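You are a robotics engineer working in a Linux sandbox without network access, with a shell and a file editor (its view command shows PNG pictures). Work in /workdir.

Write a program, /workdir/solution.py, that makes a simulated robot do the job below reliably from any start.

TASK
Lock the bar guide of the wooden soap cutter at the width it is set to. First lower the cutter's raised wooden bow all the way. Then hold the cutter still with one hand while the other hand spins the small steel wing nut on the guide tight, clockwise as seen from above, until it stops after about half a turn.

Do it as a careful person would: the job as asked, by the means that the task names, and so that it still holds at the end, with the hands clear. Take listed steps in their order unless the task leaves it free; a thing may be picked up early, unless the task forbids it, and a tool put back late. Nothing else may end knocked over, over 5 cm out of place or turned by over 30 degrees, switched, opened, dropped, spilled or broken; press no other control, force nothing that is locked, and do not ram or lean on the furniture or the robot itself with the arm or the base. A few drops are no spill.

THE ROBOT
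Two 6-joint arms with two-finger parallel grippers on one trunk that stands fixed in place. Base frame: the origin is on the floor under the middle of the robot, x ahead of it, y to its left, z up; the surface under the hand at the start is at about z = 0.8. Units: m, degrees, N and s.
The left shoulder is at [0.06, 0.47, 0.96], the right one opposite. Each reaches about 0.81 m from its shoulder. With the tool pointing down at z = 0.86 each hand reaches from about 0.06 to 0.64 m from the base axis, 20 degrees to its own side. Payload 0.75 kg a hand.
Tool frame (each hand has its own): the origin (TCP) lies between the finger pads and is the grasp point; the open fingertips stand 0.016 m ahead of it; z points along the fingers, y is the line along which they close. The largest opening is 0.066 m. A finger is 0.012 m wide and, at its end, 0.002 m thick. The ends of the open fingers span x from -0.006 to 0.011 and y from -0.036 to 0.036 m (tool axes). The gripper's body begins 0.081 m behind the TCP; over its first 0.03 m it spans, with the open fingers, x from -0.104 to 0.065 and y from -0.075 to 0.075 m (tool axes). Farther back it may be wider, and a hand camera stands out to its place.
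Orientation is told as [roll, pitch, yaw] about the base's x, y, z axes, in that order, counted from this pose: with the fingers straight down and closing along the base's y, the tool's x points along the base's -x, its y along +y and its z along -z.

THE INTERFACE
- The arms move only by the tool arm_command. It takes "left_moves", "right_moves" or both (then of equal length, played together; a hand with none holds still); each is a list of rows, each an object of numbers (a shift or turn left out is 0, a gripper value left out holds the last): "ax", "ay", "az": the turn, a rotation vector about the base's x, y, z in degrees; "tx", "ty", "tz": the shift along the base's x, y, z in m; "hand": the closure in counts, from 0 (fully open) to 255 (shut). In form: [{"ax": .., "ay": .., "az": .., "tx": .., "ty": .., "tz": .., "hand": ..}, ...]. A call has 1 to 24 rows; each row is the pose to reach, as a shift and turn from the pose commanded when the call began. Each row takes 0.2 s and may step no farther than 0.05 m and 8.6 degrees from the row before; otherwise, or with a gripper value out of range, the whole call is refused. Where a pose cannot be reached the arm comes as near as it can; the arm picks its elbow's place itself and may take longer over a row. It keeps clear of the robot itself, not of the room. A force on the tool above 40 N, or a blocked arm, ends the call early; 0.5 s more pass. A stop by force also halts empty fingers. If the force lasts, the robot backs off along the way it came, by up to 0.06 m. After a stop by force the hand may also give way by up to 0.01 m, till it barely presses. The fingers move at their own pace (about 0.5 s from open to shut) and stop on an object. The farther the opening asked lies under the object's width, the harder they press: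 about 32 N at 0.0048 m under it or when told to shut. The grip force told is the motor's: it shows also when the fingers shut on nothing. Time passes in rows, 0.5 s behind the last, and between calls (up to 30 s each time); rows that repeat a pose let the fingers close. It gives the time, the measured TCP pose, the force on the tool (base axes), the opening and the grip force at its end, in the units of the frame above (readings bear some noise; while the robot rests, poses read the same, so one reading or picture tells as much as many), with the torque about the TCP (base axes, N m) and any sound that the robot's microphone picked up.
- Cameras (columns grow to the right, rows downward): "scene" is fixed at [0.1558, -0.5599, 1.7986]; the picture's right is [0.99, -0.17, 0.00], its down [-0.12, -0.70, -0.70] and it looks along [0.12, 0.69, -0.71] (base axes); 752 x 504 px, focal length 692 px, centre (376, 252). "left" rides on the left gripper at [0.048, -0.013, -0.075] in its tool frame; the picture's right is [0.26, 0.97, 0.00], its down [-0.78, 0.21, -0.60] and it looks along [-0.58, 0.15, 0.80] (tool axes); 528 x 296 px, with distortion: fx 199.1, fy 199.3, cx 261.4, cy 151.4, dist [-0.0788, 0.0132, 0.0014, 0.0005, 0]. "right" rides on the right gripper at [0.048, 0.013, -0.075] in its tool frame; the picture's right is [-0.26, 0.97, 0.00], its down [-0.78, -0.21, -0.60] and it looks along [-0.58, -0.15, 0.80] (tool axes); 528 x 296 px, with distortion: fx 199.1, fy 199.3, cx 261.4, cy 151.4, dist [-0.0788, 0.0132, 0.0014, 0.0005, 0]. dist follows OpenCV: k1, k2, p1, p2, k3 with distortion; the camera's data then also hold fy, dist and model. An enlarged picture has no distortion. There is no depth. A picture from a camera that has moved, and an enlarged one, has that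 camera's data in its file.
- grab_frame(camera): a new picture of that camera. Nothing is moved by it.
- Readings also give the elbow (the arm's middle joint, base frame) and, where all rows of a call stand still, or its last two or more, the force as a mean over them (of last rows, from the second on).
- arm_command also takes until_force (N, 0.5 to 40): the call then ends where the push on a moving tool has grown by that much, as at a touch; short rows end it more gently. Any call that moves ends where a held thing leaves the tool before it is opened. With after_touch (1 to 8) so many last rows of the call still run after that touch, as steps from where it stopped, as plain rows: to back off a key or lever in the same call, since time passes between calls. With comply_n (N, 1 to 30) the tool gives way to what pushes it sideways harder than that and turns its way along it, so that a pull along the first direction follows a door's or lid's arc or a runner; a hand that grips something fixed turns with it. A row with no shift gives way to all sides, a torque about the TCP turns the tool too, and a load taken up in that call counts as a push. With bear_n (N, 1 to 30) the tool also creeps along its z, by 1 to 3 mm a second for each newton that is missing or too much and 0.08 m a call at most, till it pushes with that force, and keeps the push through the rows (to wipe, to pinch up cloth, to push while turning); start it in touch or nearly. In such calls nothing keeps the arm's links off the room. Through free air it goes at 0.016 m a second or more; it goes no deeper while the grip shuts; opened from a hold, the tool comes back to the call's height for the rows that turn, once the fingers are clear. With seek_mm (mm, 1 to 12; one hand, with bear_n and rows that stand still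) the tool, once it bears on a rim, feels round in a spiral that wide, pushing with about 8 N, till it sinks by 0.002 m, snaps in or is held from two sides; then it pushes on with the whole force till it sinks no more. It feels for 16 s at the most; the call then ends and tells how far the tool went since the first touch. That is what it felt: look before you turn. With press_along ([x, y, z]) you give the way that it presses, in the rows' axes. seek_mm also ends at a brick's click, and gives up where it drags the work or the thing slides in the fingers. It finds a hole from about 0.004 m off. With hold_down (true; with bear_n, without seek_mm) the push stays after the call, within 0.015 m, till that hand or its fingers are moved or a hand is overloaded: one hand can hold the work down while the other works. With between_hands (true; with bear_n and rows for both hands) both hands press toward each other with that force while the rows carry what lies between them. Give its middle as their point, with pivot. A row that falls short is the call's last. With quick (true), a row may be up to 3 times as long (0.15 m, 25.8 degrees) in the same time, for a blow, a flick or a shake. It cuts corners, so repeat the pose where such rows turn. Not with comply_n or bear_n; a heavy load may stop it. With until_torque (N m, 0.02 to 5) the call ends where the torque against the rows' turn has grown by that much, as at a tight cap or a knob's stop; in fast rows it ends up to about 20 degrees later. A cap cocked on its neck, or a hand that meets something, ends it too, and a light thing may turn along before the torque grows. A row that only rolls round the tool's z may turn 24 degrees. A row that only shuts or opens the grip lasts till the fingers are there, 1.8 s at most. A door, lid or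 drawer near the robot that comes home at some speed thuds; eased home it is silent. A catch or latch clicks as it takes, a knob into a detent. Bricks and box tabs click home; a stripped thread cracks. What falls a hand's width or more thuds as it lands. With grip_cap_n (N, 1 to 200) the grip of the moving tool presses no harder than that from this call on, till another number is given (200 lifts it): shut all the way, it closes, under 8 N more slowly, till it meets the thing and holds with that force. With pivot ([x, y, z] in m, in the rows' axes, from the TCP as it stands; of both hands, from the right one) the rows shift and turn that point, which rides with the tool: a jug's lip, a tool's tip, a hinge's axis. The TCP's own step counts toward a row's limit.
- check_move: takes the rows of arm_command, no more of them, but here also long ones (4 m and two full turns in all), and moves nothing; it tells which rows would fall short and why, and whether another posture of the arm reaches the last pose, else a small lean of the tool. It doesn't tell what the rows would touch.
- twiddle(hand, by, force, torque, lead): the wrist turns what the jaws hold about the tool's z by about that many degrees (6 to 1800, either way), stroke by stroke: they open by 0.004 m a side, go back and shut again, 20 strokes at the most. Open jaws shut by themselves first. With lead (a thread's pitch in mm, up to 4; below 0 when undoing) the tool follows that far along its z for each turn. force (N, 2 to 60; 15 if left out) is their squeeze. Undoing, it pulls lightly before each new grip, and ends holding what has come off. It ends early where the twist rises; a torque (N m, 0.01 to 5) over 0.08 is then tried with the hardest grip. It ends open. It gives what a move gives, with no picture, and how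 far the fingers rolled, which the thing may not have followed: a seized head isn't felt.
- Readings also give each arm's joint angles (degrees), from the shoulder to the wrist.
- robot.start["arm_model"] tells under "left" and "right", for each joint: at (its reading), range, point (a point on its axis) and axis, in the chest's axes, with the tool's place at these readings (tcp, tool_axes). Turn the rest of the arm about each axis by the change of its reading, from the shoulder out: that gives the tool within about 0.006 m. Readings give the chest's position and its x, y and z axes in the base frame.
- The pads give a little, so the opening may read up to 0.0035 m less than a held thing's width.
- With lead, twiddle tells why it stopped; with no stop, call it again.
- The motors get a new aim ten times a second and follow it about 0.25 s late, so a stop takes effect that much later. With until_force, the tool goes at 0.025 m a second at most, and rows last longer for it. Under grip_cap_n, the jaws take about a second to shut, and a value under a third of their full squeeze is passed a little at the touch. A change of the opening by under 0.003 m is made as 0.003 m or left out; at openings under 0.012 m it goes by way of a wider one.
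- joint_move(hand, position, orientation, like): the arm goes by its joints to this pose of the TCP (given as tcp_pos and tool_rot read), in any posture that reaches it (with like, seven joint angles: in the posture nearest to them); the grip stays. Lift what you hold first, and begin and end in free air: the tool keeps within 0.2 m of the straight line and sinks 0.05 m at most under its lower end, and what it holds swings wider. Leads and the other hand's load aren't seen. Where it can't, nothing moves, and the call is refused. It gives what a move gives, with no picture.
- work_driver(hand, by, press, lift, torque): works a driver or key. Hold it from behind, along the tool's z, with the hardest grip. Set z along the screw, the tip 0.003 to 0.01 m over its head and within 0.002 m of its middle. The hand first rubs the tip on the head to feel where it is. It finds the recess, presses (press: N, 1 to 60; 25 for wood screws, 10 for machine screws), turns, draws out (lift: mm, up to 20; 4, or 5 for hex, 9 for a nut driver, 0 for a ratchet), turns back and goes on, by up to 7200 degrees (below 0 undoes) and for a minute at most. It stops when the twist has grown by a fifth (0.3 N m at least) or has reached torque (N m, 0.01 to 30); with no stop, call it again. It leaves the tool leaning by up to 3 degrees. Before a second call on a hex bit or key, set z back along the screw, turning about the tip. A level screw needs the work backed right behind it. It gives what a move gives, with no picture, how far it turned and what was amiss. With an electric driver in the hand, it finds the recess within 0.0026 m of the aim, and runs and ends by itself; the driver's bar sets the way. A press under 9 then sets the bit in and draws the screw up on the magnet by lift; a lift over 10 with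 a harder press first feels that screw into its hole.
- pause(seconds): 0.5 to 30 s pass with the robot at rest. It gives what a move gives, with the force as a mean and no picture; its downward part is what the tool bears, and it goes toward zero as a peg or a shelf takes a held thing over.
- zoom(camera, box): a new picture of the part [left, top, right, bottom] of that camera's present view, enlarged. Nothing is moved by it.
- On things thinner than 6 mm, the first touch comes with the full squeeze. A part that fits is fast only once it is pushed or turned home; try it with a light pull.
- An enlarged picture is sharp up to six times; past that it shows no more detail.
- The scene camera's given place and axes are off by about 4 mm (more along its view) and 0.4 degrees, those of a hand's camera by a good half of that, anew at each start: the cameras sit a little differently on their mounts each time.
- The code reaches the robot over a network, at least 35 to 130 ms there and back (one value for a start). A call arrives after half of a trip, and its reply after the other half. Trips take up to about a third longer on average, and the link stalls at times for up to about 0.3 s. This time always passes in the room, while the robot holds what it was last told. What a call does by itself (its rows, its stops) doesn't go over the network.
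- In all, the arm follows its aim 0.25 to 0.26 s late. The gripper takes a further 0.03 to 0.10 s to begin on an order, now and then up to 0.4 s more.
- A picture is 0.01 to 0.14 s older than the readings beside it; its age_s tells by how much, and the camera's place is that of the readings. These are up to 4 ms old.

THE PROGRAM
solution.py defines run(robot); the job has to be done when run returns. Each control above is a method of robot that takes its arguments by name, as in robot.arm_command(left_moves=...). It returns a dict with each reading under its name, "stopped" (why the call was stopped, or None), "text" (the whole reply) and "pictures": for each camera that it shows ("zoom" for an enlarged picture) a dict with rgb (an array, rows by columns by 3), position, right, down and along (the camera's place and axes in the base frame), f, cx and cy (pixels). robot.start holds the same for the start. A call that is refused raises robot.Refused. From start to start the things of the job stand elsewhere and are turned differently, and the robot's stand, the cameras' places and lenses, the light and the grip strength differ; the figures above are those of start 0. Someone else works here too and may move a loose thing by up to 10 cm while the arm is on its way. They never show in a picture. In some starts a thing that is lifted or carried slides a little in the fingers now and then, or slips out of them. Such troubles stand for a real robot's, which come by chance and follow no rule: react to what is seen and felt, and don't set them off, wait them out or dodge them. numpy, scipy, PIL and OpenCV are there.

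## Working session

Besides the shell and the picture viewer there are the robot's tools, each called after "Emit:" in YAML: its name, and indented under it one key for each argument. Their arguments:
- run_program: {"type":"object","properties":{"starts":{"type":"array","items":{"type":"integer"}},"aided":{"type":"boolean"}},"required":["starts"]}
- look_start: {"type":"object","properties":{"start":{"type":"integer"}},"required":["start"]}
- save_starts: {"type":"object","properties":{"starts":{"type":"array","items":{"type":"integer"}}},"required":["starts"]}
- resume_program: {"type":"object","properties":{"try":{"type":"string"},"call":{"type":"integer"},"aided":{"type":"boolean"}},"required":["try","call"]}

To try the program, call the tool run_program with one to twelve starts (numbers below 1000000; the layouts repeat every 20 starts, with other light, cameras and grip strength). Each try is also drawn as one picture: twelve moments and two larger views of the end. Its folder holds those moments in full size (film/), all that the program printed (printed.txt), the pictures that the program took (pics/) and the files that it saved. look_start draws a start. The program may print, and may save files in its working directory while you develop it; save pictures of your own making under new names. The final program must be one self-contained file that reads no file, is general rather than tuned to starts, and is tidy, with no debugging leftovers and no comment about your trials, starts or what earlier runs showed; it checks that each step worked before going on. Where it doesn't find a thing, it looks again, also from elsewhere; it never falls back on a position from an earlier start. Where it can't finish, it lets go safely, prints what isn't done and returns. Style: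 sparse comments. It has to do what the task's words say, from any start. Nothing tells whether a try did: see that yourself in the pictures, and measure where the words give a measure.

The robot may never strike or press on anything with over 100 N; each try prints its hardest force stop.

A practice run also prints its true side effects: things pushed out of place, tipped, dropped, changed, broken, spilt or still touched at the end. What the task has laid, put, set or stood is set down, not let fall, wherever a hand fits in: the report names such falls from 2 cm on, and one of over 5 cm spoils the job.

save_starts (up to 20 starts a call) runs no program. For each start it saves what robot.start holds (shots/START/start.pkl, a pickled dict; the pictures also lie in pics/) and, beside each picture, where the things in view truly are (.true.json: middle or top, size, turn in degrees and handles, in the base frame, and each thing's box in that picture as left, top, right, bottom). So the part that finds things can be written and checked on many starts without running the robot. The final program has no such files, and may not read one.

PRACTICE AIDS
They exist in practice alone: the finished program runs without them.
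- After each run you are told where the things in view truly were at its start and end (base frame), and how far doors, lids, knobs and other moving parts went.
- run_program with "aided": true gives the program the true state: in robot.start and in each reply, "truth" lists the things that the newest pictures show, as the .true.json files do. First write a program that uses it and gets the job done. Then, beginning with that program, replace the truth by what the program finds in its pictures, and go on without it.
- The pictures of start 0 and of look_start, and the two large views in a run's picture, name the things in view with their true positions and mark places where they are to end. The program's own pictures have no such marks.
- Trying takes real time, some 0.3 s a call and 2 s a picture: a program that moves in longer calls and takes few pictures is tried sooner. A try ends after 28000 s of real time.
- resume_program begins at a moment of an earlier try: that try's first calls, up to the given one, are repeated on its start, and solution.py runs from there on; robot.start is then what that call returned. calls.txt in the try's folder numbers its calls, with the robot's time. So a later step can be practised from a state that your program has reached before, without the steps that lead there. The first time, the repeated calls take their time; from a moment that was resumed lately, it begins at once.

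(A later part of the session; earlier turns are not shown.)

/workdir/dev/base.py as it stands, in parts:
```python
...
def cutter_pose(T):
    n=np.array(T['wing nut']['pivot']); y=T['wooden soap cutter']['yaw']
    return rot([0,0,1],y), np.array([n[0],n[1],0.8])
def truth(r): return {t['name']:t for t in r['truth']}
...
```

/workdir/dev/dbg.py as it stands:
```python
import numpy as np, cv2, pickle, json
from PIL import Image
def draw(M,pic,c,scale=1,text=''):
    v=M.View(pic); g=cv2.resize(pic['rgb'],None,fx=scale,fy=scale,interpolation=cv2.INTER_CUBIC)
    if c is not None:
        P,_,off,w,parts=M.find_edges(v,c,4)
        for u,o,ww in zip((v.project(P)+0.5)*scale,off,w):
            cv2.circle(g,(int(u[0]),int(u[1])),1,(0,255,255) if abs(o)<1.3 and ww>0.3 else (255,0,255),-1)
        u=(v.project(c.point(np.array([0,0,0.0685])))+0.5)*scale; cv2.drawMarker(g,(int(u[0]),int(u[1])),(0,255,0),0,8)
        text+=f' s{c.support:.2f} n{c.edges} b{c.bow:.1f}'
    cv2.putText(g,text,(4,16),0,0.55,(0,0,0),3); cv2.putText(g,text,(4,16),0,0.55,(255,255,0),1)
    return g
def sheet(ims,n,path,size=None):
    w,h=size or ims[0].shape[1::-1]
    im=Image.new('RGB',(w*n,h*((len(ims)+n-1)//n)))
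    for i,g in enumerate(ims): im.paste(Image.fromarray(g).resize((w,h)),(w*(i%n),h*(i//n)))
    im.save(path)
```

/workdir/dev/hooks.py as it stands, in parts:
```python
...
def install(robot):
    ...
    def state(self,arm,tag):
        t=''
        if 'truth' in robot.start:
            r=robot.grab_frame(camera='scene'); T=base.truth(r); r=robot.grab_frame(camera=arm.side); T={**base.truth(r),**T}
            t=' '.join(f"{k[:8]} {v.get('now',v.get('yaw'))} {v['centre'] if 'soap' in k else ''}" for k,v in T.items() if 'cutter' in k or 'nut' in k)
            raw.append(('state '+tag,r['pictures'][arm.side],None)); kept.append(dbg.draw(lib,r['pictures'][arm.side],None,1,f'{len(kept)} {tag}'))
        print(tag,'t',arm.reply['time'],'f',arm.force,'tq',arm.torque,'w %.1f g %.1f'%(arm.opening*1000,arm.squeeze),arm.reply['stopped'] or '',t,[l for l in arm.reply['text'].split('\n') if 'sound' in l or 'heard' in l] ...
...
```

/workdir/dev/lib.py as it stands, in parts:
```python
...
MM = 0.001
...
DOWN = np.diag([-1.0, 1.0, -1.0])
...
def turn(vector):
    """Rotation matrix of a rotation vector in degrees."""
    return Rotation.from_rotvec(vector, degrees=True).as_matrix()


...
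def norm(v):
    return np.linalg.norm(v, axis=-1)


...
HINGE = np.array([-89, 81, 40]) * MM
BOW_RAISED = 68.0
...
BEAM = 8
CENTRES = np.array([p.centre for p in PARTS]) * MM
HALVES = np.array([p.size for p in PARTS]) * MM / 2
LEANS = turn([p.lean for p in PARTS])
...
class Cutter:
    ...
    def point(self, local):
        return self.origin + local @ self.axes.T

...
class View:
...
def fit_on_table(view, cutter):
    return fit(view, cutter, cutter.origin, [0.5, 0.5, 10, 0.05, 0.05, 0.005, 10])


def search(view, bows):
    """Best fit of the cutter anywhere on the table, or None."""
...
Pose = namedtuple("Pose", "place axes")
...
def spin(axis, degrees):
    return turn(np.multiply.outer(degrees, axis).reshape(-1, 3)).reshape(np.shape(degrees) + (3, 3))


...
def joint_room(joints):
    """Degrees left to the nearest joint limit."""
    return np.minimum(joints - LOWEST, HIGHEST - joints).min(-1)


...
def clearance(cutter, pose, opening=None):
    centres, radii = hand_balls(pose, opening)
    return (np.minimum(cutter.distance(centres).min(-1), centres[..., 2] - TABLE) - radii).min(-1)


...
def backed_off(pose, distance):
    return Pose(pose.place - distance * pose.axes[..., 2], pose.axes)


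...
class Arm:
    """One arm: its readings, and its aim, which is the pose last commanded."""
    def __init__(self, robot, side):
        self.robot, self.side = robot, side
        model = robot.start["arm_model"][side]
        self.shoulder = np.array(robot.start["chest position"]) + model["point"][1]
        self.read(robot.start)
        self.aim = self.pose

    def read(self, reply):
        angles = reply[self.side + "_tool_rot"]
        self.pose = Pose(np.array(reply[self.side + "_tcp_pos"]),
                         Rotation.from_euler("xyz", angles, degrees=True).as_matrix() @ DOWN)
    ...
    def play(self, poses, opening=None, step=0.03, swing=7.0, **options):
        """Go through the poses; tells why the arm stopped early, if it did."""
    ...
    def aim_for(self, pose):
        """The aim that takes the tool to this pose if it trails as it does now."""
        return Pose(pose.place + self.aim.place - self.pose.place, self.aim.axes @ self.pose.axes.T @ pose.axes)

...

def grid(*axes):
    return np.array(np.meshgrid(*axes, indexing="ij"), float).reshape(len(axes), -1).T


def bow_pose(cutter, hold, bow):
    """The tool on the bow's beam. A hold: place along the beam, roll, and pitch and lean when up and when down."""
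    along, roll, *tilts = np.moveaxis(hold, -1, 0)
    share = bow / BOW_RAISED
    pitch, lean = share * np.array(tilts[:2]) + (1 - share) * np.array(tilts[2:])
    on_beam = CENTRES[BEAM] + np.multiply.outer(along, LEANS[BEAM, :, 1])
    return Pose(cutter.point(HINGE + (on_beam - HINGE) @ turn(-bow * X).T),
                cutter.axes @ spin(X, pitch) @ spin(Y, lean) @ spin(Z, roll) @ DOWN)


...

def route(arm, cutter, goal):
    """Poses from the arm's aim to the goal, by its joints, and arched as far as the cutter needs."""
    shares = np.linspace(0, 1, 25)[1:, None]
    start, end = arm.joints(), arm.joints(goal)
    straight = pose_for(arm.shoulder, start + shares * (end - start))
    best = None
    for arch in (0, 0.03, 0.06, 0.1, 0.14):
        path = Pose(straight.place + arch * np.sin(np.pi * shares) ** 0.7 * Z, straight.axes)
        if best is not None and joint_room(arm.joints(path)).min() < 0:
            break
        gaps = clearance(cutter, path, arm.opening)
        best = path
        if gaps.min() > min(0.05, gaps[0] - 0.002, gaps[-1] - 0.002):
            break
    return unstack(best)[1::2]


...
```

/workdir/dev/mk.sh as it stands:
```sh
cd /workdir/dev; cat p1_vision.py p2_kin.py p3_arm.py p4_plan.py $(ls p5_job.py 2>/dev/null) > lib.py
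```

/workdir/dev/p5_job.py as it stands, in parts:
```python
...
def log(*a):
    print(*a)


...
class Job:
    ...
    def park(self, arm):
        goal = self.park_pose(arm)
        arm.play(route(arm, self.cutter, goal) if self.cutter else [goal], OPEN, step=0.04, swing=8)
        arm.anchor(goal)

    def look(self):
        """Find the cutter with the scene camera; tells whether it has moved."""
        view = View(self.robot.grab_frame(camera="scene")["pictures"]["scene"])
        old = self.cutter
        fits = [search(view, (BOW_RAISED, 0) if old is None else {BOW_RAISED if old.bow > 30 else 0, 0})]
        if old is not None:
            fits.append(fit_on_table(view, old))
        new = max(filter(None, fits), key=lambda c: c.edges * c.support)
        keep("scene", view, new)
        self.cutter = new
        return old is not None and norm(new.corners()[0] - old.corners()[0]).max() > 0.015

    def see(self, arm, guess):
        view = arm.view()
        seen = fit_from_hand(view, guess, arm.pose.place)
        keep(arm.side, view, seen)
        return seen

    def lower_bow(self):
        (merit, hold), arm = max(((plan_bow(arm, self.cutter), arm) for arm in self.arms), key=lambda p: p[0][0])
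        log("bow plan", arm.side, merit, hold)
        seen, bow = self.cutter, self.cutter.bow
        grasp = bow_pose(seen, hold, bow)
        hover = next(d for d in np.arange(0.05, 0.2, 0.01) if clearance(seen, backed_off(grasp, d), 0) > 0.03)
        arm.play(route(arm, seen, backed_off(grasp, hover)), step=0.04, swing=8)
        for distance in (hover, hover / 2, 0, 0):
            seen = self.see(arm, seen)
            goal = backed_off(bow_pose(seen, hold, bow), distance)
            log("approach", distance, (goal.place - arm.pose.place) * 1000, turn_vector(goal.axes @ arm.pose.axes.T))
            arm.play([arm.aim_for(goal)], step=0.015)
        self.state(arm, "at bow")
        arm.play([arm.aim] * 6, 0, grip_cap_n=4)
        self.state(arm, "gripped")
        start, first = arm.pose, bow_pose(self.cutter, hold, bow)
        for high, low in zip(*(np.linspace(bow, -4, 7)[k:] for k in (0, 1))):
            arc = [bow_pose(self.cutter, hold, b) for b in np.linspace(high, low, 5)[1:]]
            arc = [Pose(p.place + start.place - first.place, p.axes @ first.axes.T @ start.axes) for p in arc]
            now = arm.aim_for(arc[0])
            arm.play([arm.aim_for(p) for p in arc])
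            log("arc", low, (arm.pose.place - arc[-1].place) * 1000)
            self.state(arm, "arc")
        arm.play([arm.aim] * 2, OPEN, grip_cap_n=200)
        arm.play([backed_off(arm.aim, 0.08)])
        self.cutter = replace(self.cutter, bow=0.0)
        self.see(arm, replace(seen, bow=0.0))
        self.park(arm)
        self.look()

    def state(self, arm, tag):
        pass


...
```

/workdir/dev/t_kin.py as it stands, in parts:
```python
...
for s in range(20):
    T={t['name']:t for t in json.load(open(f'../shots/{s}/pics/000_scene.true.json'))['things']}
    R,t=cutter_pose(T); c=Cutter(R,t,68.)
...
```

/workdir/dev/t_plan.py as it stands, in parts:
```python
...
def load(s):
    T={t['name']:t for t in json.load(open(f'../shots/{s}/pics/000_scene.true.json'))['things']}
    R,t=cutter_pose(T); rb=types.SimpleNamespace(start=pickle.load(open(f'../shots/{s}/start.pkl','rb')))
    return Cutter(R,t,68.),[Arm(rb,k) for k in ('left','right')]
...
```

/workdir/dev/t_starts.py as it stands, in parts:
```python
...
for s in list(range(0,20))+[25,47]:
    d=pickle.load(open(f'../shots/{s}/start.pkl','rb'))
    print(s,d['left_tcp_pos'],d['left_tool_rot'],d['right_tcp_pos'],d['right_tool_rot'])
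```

View /workdir/runs/008_start0/fits.png

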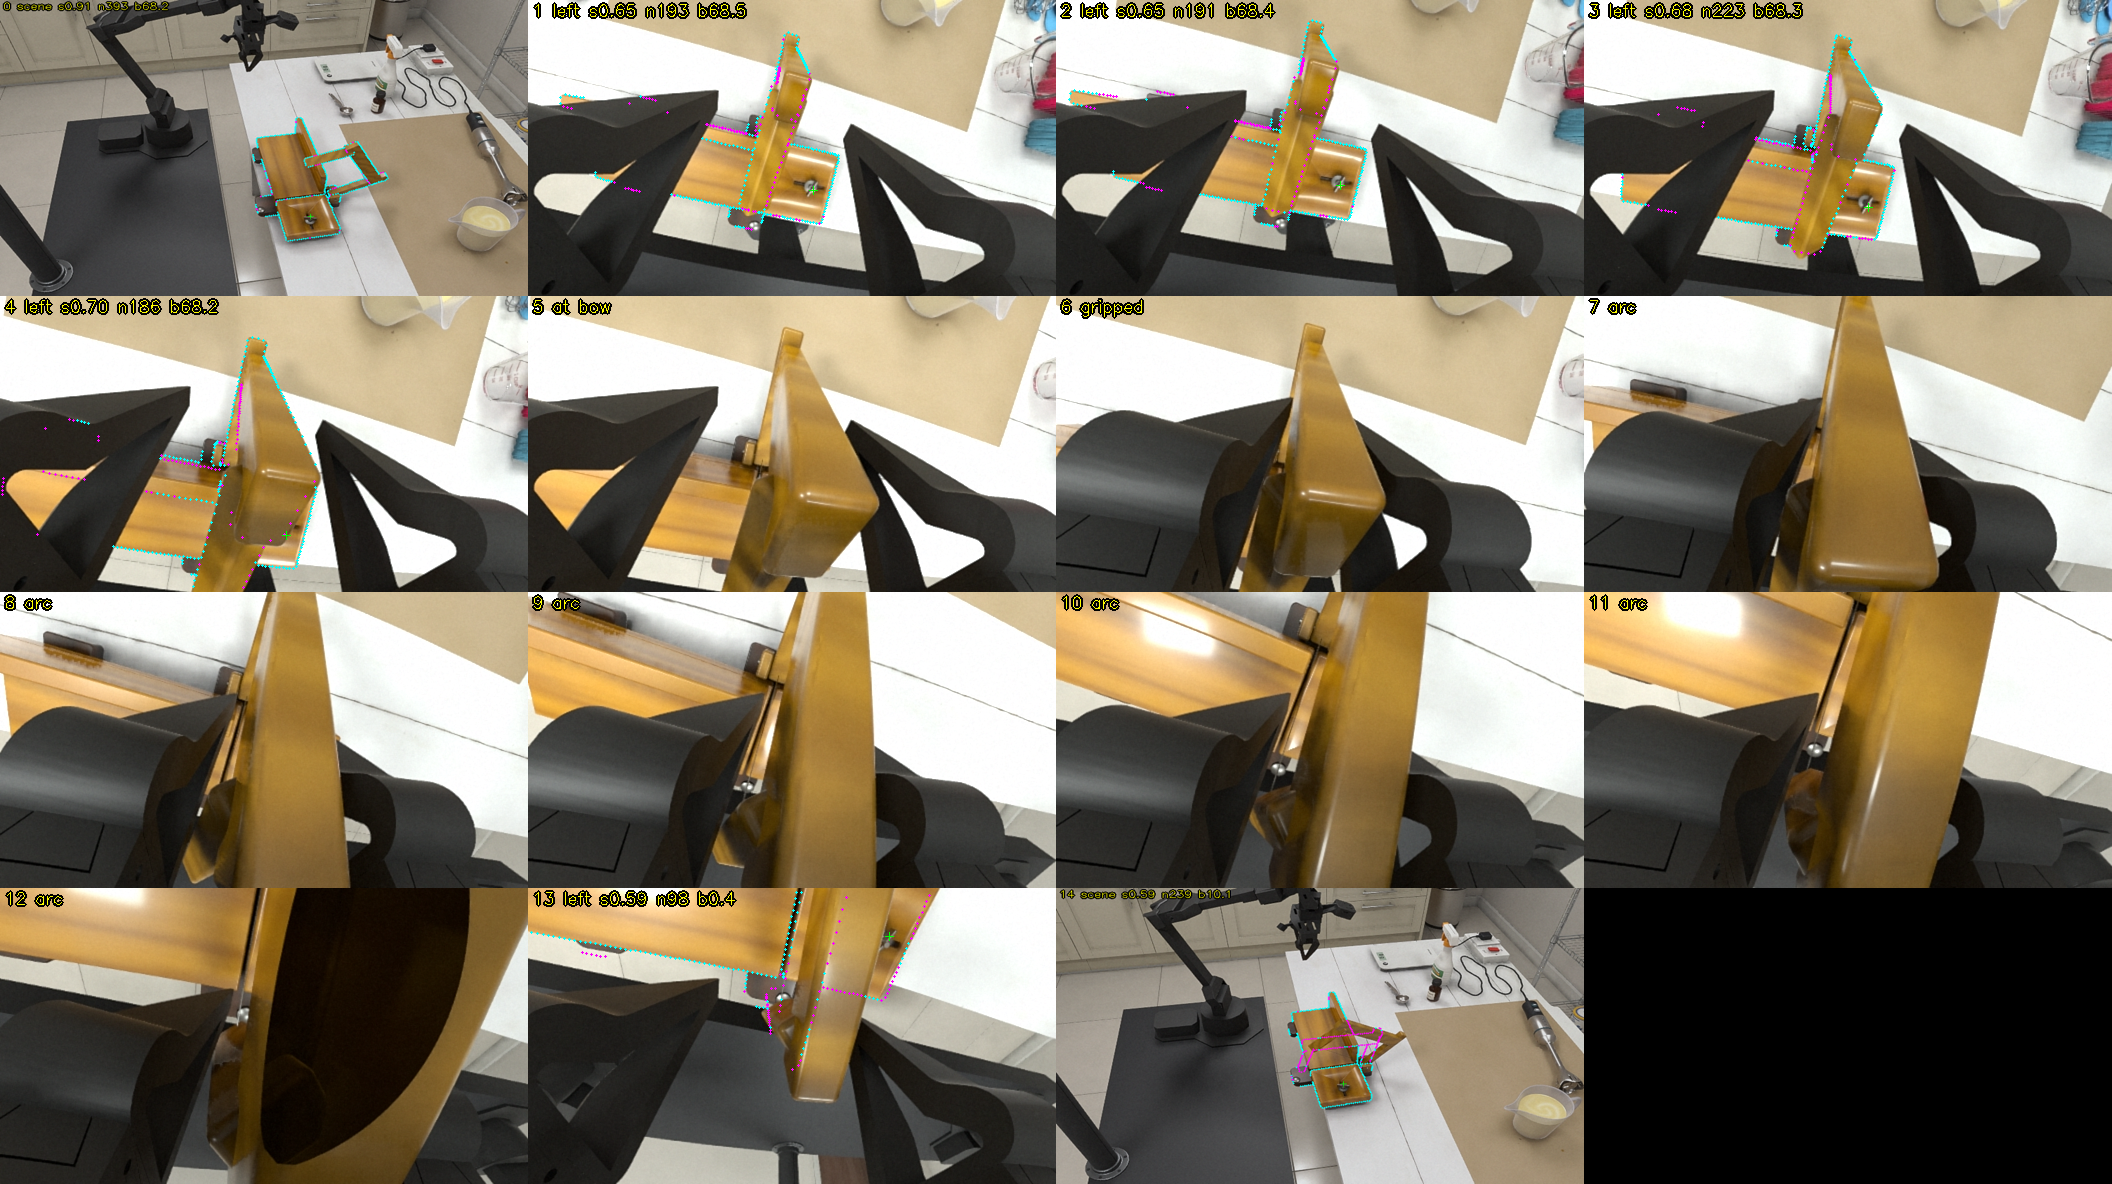

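View /workdir/runs/008_start9/fits.png

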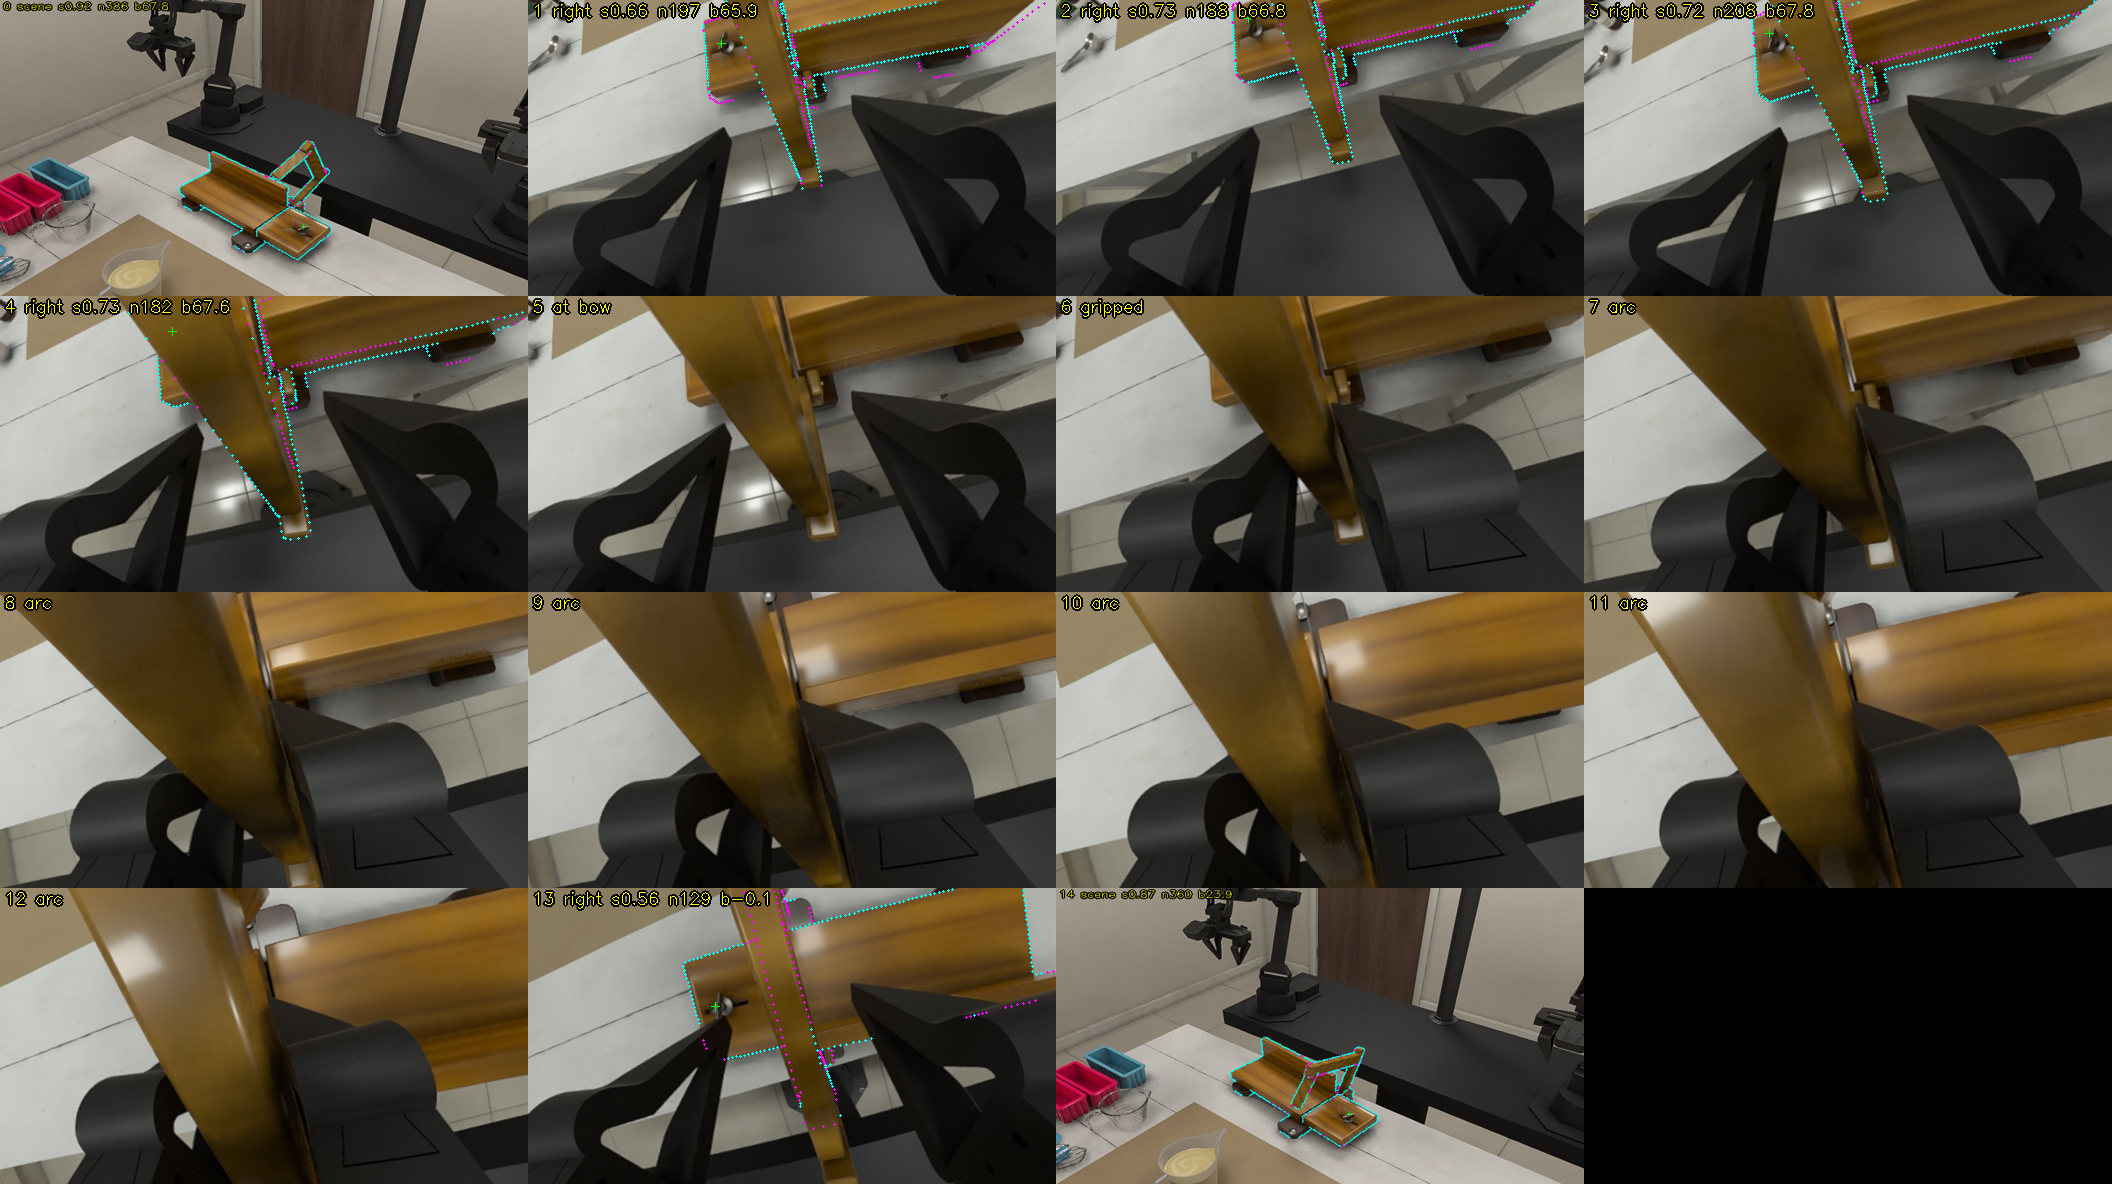

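View /workdir/runs/008_start0/film.png

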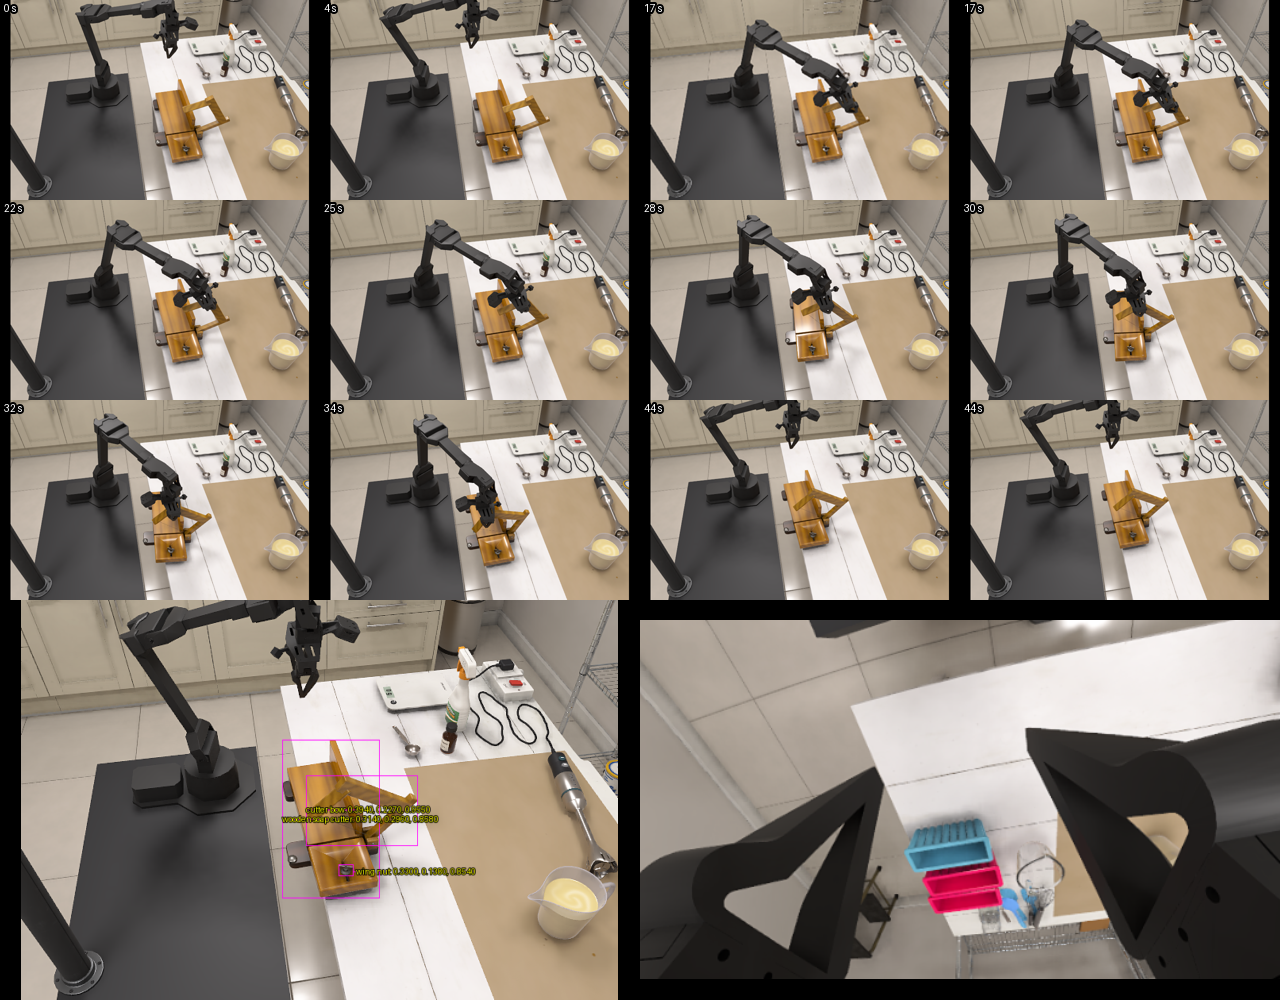

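```bash
cd /workdir/dev; python - <<'E'
import pickle,numpy as np,cv2
from PIL import Image
raw=pickle.load(open('../runs/008_start9/raw.pkl','rb'))
import os
print(os.listdir('../runs/004_start9'))
z,T=pickle.load(open('../runs/004_start9/z.pkl','rb'))
import dbg
dbg.sheet([p[1]['rgb'] for p in z],3,'/tmp/z.png')
E
```

```text
['film', 'z.pkl', 'calls.txt', 'solution.py', 'printed.txt', 'pics', 'film.png']
```

View /tmp/z.png

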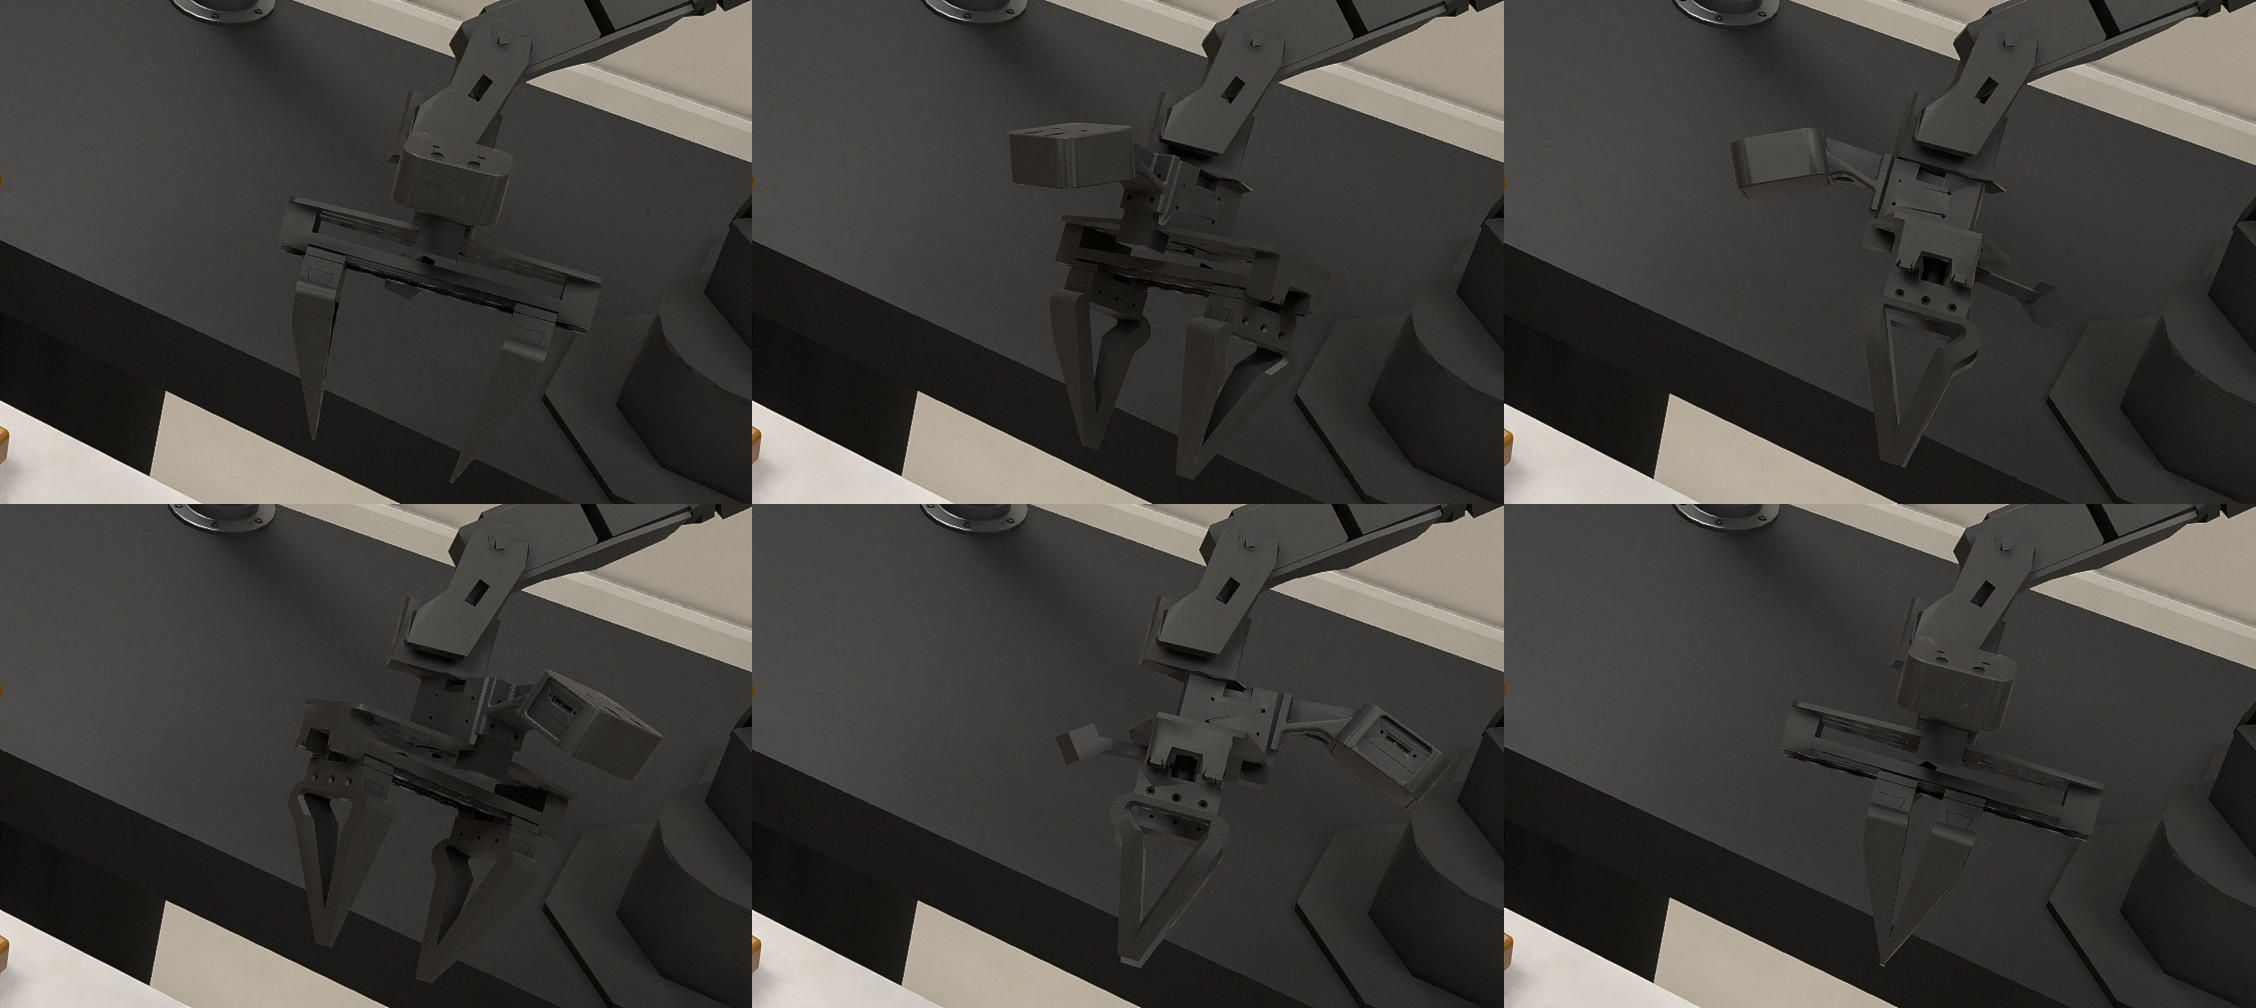

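```bash
cd /workdir/dev; python - <<'E'
s=open('p4_plan.py').read()
a=s.index('def bow_pose'); b=s.index('def route')
new='''def tool_axes(cutter, pitch, lean, roll):
    return cutter.axes @ spin(X, pitch) @ spin(Y, lean) @ spin(Z, roll) @ DOWN


def push_pose(cutter, stance, bow):
    """The shut fingers' tip on the top of the bow's beam. A stance: place along the beam, pitch, lean, roll."""
    along, *angles = np.moveaxis(stance, -1, 0)
    axes = tool_axes(cutter, *angles)
    across = 0.012 * axes[..., 2] @ cutter.axes[:, 0]
    on_beam = np.stack([across, along, 0 * along + HALVES[BEAM, 2] + 0.005], -1) @ LEANS[BEAM].T + CENTRES[BEAM]
    return Pose(cutter.point(HINGE + (on_beam - HINGE) @ turn(-bow * X).T) - axes @ FINGERTIP, axes)


def push_path(cutter, first, last, bows):
    shares = np.clip(np.asarray(bows) / max(cutter.bow, 20), 0, 1)
    return [push_pose(cutter, last + share * (first - last), bow) for share, bow in zip(shares, bows)]


def plan_push(arm, cutter):
    """Merit, first and last stance of the best way for this arm to push the bow down."""
    stances = grid((-0.065, -0.04, -0.015), range(-60, 61, 10), range(-60, 61, 10), range(-180, 180, 30))
    # The tip creeps outward along the beam, so that friction helps the bow round.
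    firsts = stances + [0.02, 0, 0, 0]
    ready = push_pose(cutter, firsts, cutter.bow + RUN_UP)
    lookout = backed_off(ready, 0.06)

    def merits(stances, bow, others):
        pose = push_pose(cutter, stances, bow)
        face = cutter.axes @ turn(-bow * X) @ LEANS[BEAM]
        across, _, outward = np.moveaxis(pose.axes[..., 2] @ face, -1, 0)
        skew = np.degrees(np.arctan2(np.maximum(outward + 0.26, 0), np.abs(across)))
        room = np.min([joint_room(arm.joints(p)) for p in [pose] + others], 0)
        gap = clearance(replace(cutter, bow=bow), pose)
        return np.where((room > 0) & (gap > 0.03), np.minimum(room, 22) - 0.15 * skew, -np.inf)

    early = merits(firsts, cutter.bow, [ready, lookout]) + 12 * np.minimum(arm.sight(cutter, lookout), 0.6)
    early[clearance(cutter, ready, 0) < 0.015] = -np.inf
    late = merits(stances, 0, []) - 100 * stances[:, 0] - 0.02 * np.abs(stances[:, 1:3]).sum(1)
    pairs = grid(np.argsort(-early)[:300], np.argsort(-late)[:1200]).astype(int)
    change = stances[pairs[:, 1]] - stances[pairs[:, 0]]
    merit = early[pairs[:, 0]] + late[pairs[:, 1]] - 0.04 * norm(change[:, 1:]) - 1e4 * np.abs(change[:, 0])
    bows = np.linspace(cutter.bow, 0, 6)
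    for best in np.argsort(-merit)[:60]:
        first, last = firsts[pairs[best, 0]], stances[pairs[best, 1]]
        path = push_path(cutter, first, last, bows)
        joints = np.array([arm.joints(pose) for pose in path])
        if (joint_room(joints).min() > 0 and np.abs(np.diff(joints, axis=0)).max() < 40
                and min(clearance(replace(cutter, bow=b), p) for b, p in zip(bows, path)) > 0.025):
            return merit[best], first, last
    return -np.inf, None, None


'''
s=s[:a]+new+s[b:]
s=s.replace("def grid(","FINGERTIP = np.array([4, 0, 11]) * MM\nRUN_UP = 11.0\n\n\ndef grid(")
open('p4_plan.py','w').write(s)
s=open('p3_arm.py').read()
s=s.replace("        self.aim = self.pose\n\n    def read","""        self.aim = self.pose
        view = View(robot.start["pictures"][side])
        self.camera = Pose((view.eye - self.pose.place) @ self.pose.axes, view.axes @ self.pose.axes)

    def read""")
s+='''
    def sight(self, cutter, poses):
        """Share of the cutter's corners that the hand's camera would have in view beside the fingers."""
        corners = np.einsum("nki,nij->nkj", cutter.corners().reshape(-1, 3) - poses.place[:, None], poses.axes)
        right, down, ahead = np.moveaxis((corners - self.camera.place) @ self.camera.axes.T, -1, 0)
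        return ((np.abs(right) < 1.3 * ahead) & (down > -0.75 * ahead) & (down < 0.3 * ahead - 0.3 * np.abs(right))).mean(1)
'''
open('p3_arm.py','w').write(s)
E
sh mk.sh
cat > t_plan.py <<'E'
from lib import *
import pickle,json,time,types,sys
from base import cutter_pose
np.set_printoptions(precision=3,suppress=True,linewidth=170)
def load(s):
    T={t['name']:t for t in json.load(open(f'../shots/{s}/pics/000_scene.true.json'))['things']}
    R,t=cutter_pose(T); rb=types.SimpleNamespace(start=pickle.load(open(f'../shots/{s}/start.pkl','rb')))
    return Cutter(R,t,68.),[Arm(rb,k) for k in ('left','right')]
if __name__=='__main__':
  for s in range(20):
    c,arms=load(s); t=time.time()
    P=[plan_push(a,c) for a in arms]; i=int(np.argmax([p[0] for p in P])); m,f,l=P[i]
    room=[round(float(joint_room(arms[i].joints(p)))) for p in push_path(c,f,l,(79,68,34,0))] if f is not None else None
    lk=backed_off(push_pose(c,f[None],79),0.06)
    print(s,c.origin[:2],round(np.degrees(np.arctan2(c.axes[1,0],c.axes[0,0]))),arms[i].side,round(m,1),f,l,room,arms[i].sight(c,lk),round(P[1-i][0],1),round(time.time()-t,1))
E
python t_plan.py
```

```text
0 [0.369 0.06 ] -89 left 56.4 [ -0.045   0.    -50.    150.   ] [ -0.065   0.    -40.    150.   ] [26, 34, 37, 22] [0.713] -inf 1.7
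1 [0.46  0.083] 85 right 56.1 [ -0.045 -40.    -20.    120.   ] [ -0.065 -40.    -20.    120.   ] [31, 33, 30, 22] [0.725] 54.2 2.1
2 [0.511 0.089] 89 left 50.4 [ -0.02 -10.    30.   -90.  ] [ -0.04 -30.    60.   -90.  ] [26, 31, 21, 20] [0.863] 47.3 2.1
3 [0.373 0.092] -90 left 56.7 [  -0.045    0.     -50.    -150.   ] [  -0.065    0.     -50.    -150.   ] [27, 36, 40, 26] [0.65] -inf 1.7
4 [ 0.455 -0.111] -93 right 34.8 [-0.045 50.    60.    60.   ] [-0.065 10.    30.    60.   ] [14, 12, 10, 25] [0.125] -inf 1.9
5 [ 0.309 -0.134] -105 right 56.9 [  -0.045    0.      30.    -120.   ] [  -0.065    0.      20.    -120.   ] [24, 29, 40, 34] [0.8] 26.4 1.9
6 [0.374 0.109] -92 left 56.7 [  -0.045    0.     -50.    -180.   ] [  -0.065    0.     -50.    -180.   ] [25, 34, 44, 31] [0.688] -inf 1.9
7 [ 0.386 -0.03 ] -86 left 54.5 [  -0.045   10.     -60.    -180.   ] [  -0.065    0.     -30.    -180.   ] [26, 29, 27, 26] [0.588] 30.8 1.8
8 [0.338 0.146] 87 left 57.3 [ -0.045   0.     20.    -60.   ] [ -0.065   0.     20.    -60.   ] [38, 42, 41, 28] [0.85] 56.5 1.7
9 [0.399 0.077] 86 left 56.7 [ -0.045 -30.     20.    -30.   ] [ -0.065 -30.     20.    -30.   ] [27, 30, 31, 24] [0.825] 56.7 1.6
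10 [ 0.311 -0.042] -104 right 56.3 [-0.045  0.    50.    30.   ] [-0.065  0.    30.    30.   ] [24, 23, 26, 26] [0.75] 50.0 1.9
11 [0.409 0.16 ] 82 left 57.1 [ -0.045 -20.     10.    -90.   ] [ -0.065 -20.     10.    -90.   ] [38, 41, 40, 25] [0.925] 52.5 1.5
12 [ 0.391 -0.008] -89 left 54.5 [  -0.045   10.     -60.    -150.   ] [  -0.065  -10.     -50.    -150.   ] [22, 31, 32, 25] [0.6] 27.4 1.6
13 [0.377 0.278] 80 left 57.7 [ -0.045   0.      0.    -90.   ] [ -0.065   0.      0.    -90.   ] [44, 41, 37, 32] [0.938] 20.0 1.5
14 [0.35  0.041] -94 left 56.1 [  -0.045    0.     -60.    -120.   ] [  -0.065    0.     -60.    -120.   ] [26, 27, 34, 27] [0.637] 26.3 1.5
15 [0.365 0.052] 102 right 56.9 [  -0.045  -20.     -20.    -150.   ] [  -0.065  -20.     -20.    -150.   ] [28, 30, 36, 23] [0.85] 56.7 1.5
16 [ 0.377 -0.168] -87 right 55.0 [-0.045 10.    60.    30.   ] [-0.065  0.    60.    30.   ] [22, 32, 32, 24] [0.637] 28.5 1.4
17 [0.427 0.159] 89 left 56.9 [ -0.045 -30.      0.    120.   ] [ -0.065 -30.      0.    120.   ] [32, 37, 34, 22] [0.725] 49.1 1.5
18 [ 0.322 -0.056] -95 right 55.6 [  -0.045    0.      60.    -120.   ] [  -0.065    0.      30.    -120.   ] [22, 26, 25, 26] [0.688] 54.5 1.5
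19 [0.414 0.014] 81 right 57.1 [  -0.045  -10.     -20.    -150.   ] [  -0.065  -10.     -20.    -150.   ] [31, 37, 37, 28] [0.825] 52.5 1.5
```

```bash
cd /workdir/dev; python - <<'E'
s=open('p5_job.py').read()
a=s.index('    def lower_bow'); b=s.index('    def state')
new='''    def anchored(self, arm):
        """The cutter, shifted to where it lies for this arm by its hand's camera."""
        seen = self.see(arm, self.cutter)
        tcp = arm.pose.place
        return replace(self.cutter, origin=tcp - self.cutter.axes @ seen.axes.T @ (tcp - seen.origin))

    def lower_bow(self):
        (merit, first, last), arm = max(((plan_push(arm, self.cutter), arm) for arm in self.arms), key=lambda p: p[0][0])
        log("bow plan", arm.side, merit, first, last)
        lookout = backed_off(push_pose(self.cutter, first, self.cutter.bow + RUN_UP), 0.06)
        arm.play(route(arm, self.cutter, lookout), 0, step=0.04, swing=8)
        self.look()
        cutter = self.anchored(arm)
        log("anchor shift", (cutter.origin - self.cutter.origin) * 1000)
        bows = np.linspace(cutter.bow + RUN_UP, 3, 11)
        for bow, pose in zip([0, *bows], push_path(cutter, first, last, [bows[0], *bows])):
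            arm.play([arm.aim_for(pose)], step=0.012)
            log("arc %.0f" % bow, (arm.pose.place - pose.place) @ cutter.axes * 1000)
            self.state(arm, "arc")
        home, stalls = push_pose(cutter, last, 0), 0
        while stalls < 2 and arm.pose.place[2] > home.place[2] - 0.02:
            before = arm.pose.place[2]
            arm.play([Pose(arm.aim.place - 0.005 * Z, arm.aim.axes)], step=0.003)
            stalls = stalls + 1 if before - arm.pose.place[2] < 0.002 else 0
            log("press", (arm.pose.place - home.place) @ cutter.axes * 1000, arm.force)
        self.state(arm, "pressed")
        arm.play([Pose(arm.aim.place + 0.06 * Z, arm.aim.axes)], step=0.02)
        self.look()
        self.park(arm)
        self.look()

'''
s=s[:a]+new+s[b:]
s=s.replace('''        fits = [search(view, (BOW_RAISED, 0) if old is None else {BOW_RAISED if old.bow > 30 else 0, 0})]
        if old is not None:
            fits.append(fit_on_table(view, old))
''','''        fits = [search(view, (BOW_RAISED, 0))]
        fits += [fit_on_table(view, replace(guess, bow=bow))
                 for guess in filter(None, (fits[0], old)) for bow in np.linspace(0, BOW_RAISED, 7)]
''')
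open('p5_job.py','w').write(s)
s=open('hooks.py').read()
s=s.replace("r=robot.grab_frame(camera='scene'); T=base.truth(r); r=robot.grab_frame(camera=arm.side); T={**base.truth(r),**T}","cam='scene' if len(kept)%2 else arm.side; r=robot.grab_frame(camera=cam); T=base.truth(r)").replace("r['pictures'][arm.side]","r['pictures'][cam]")
open('hooks.py','w').write(s)
E
sh mk.sh
```

```text
(no output)
```

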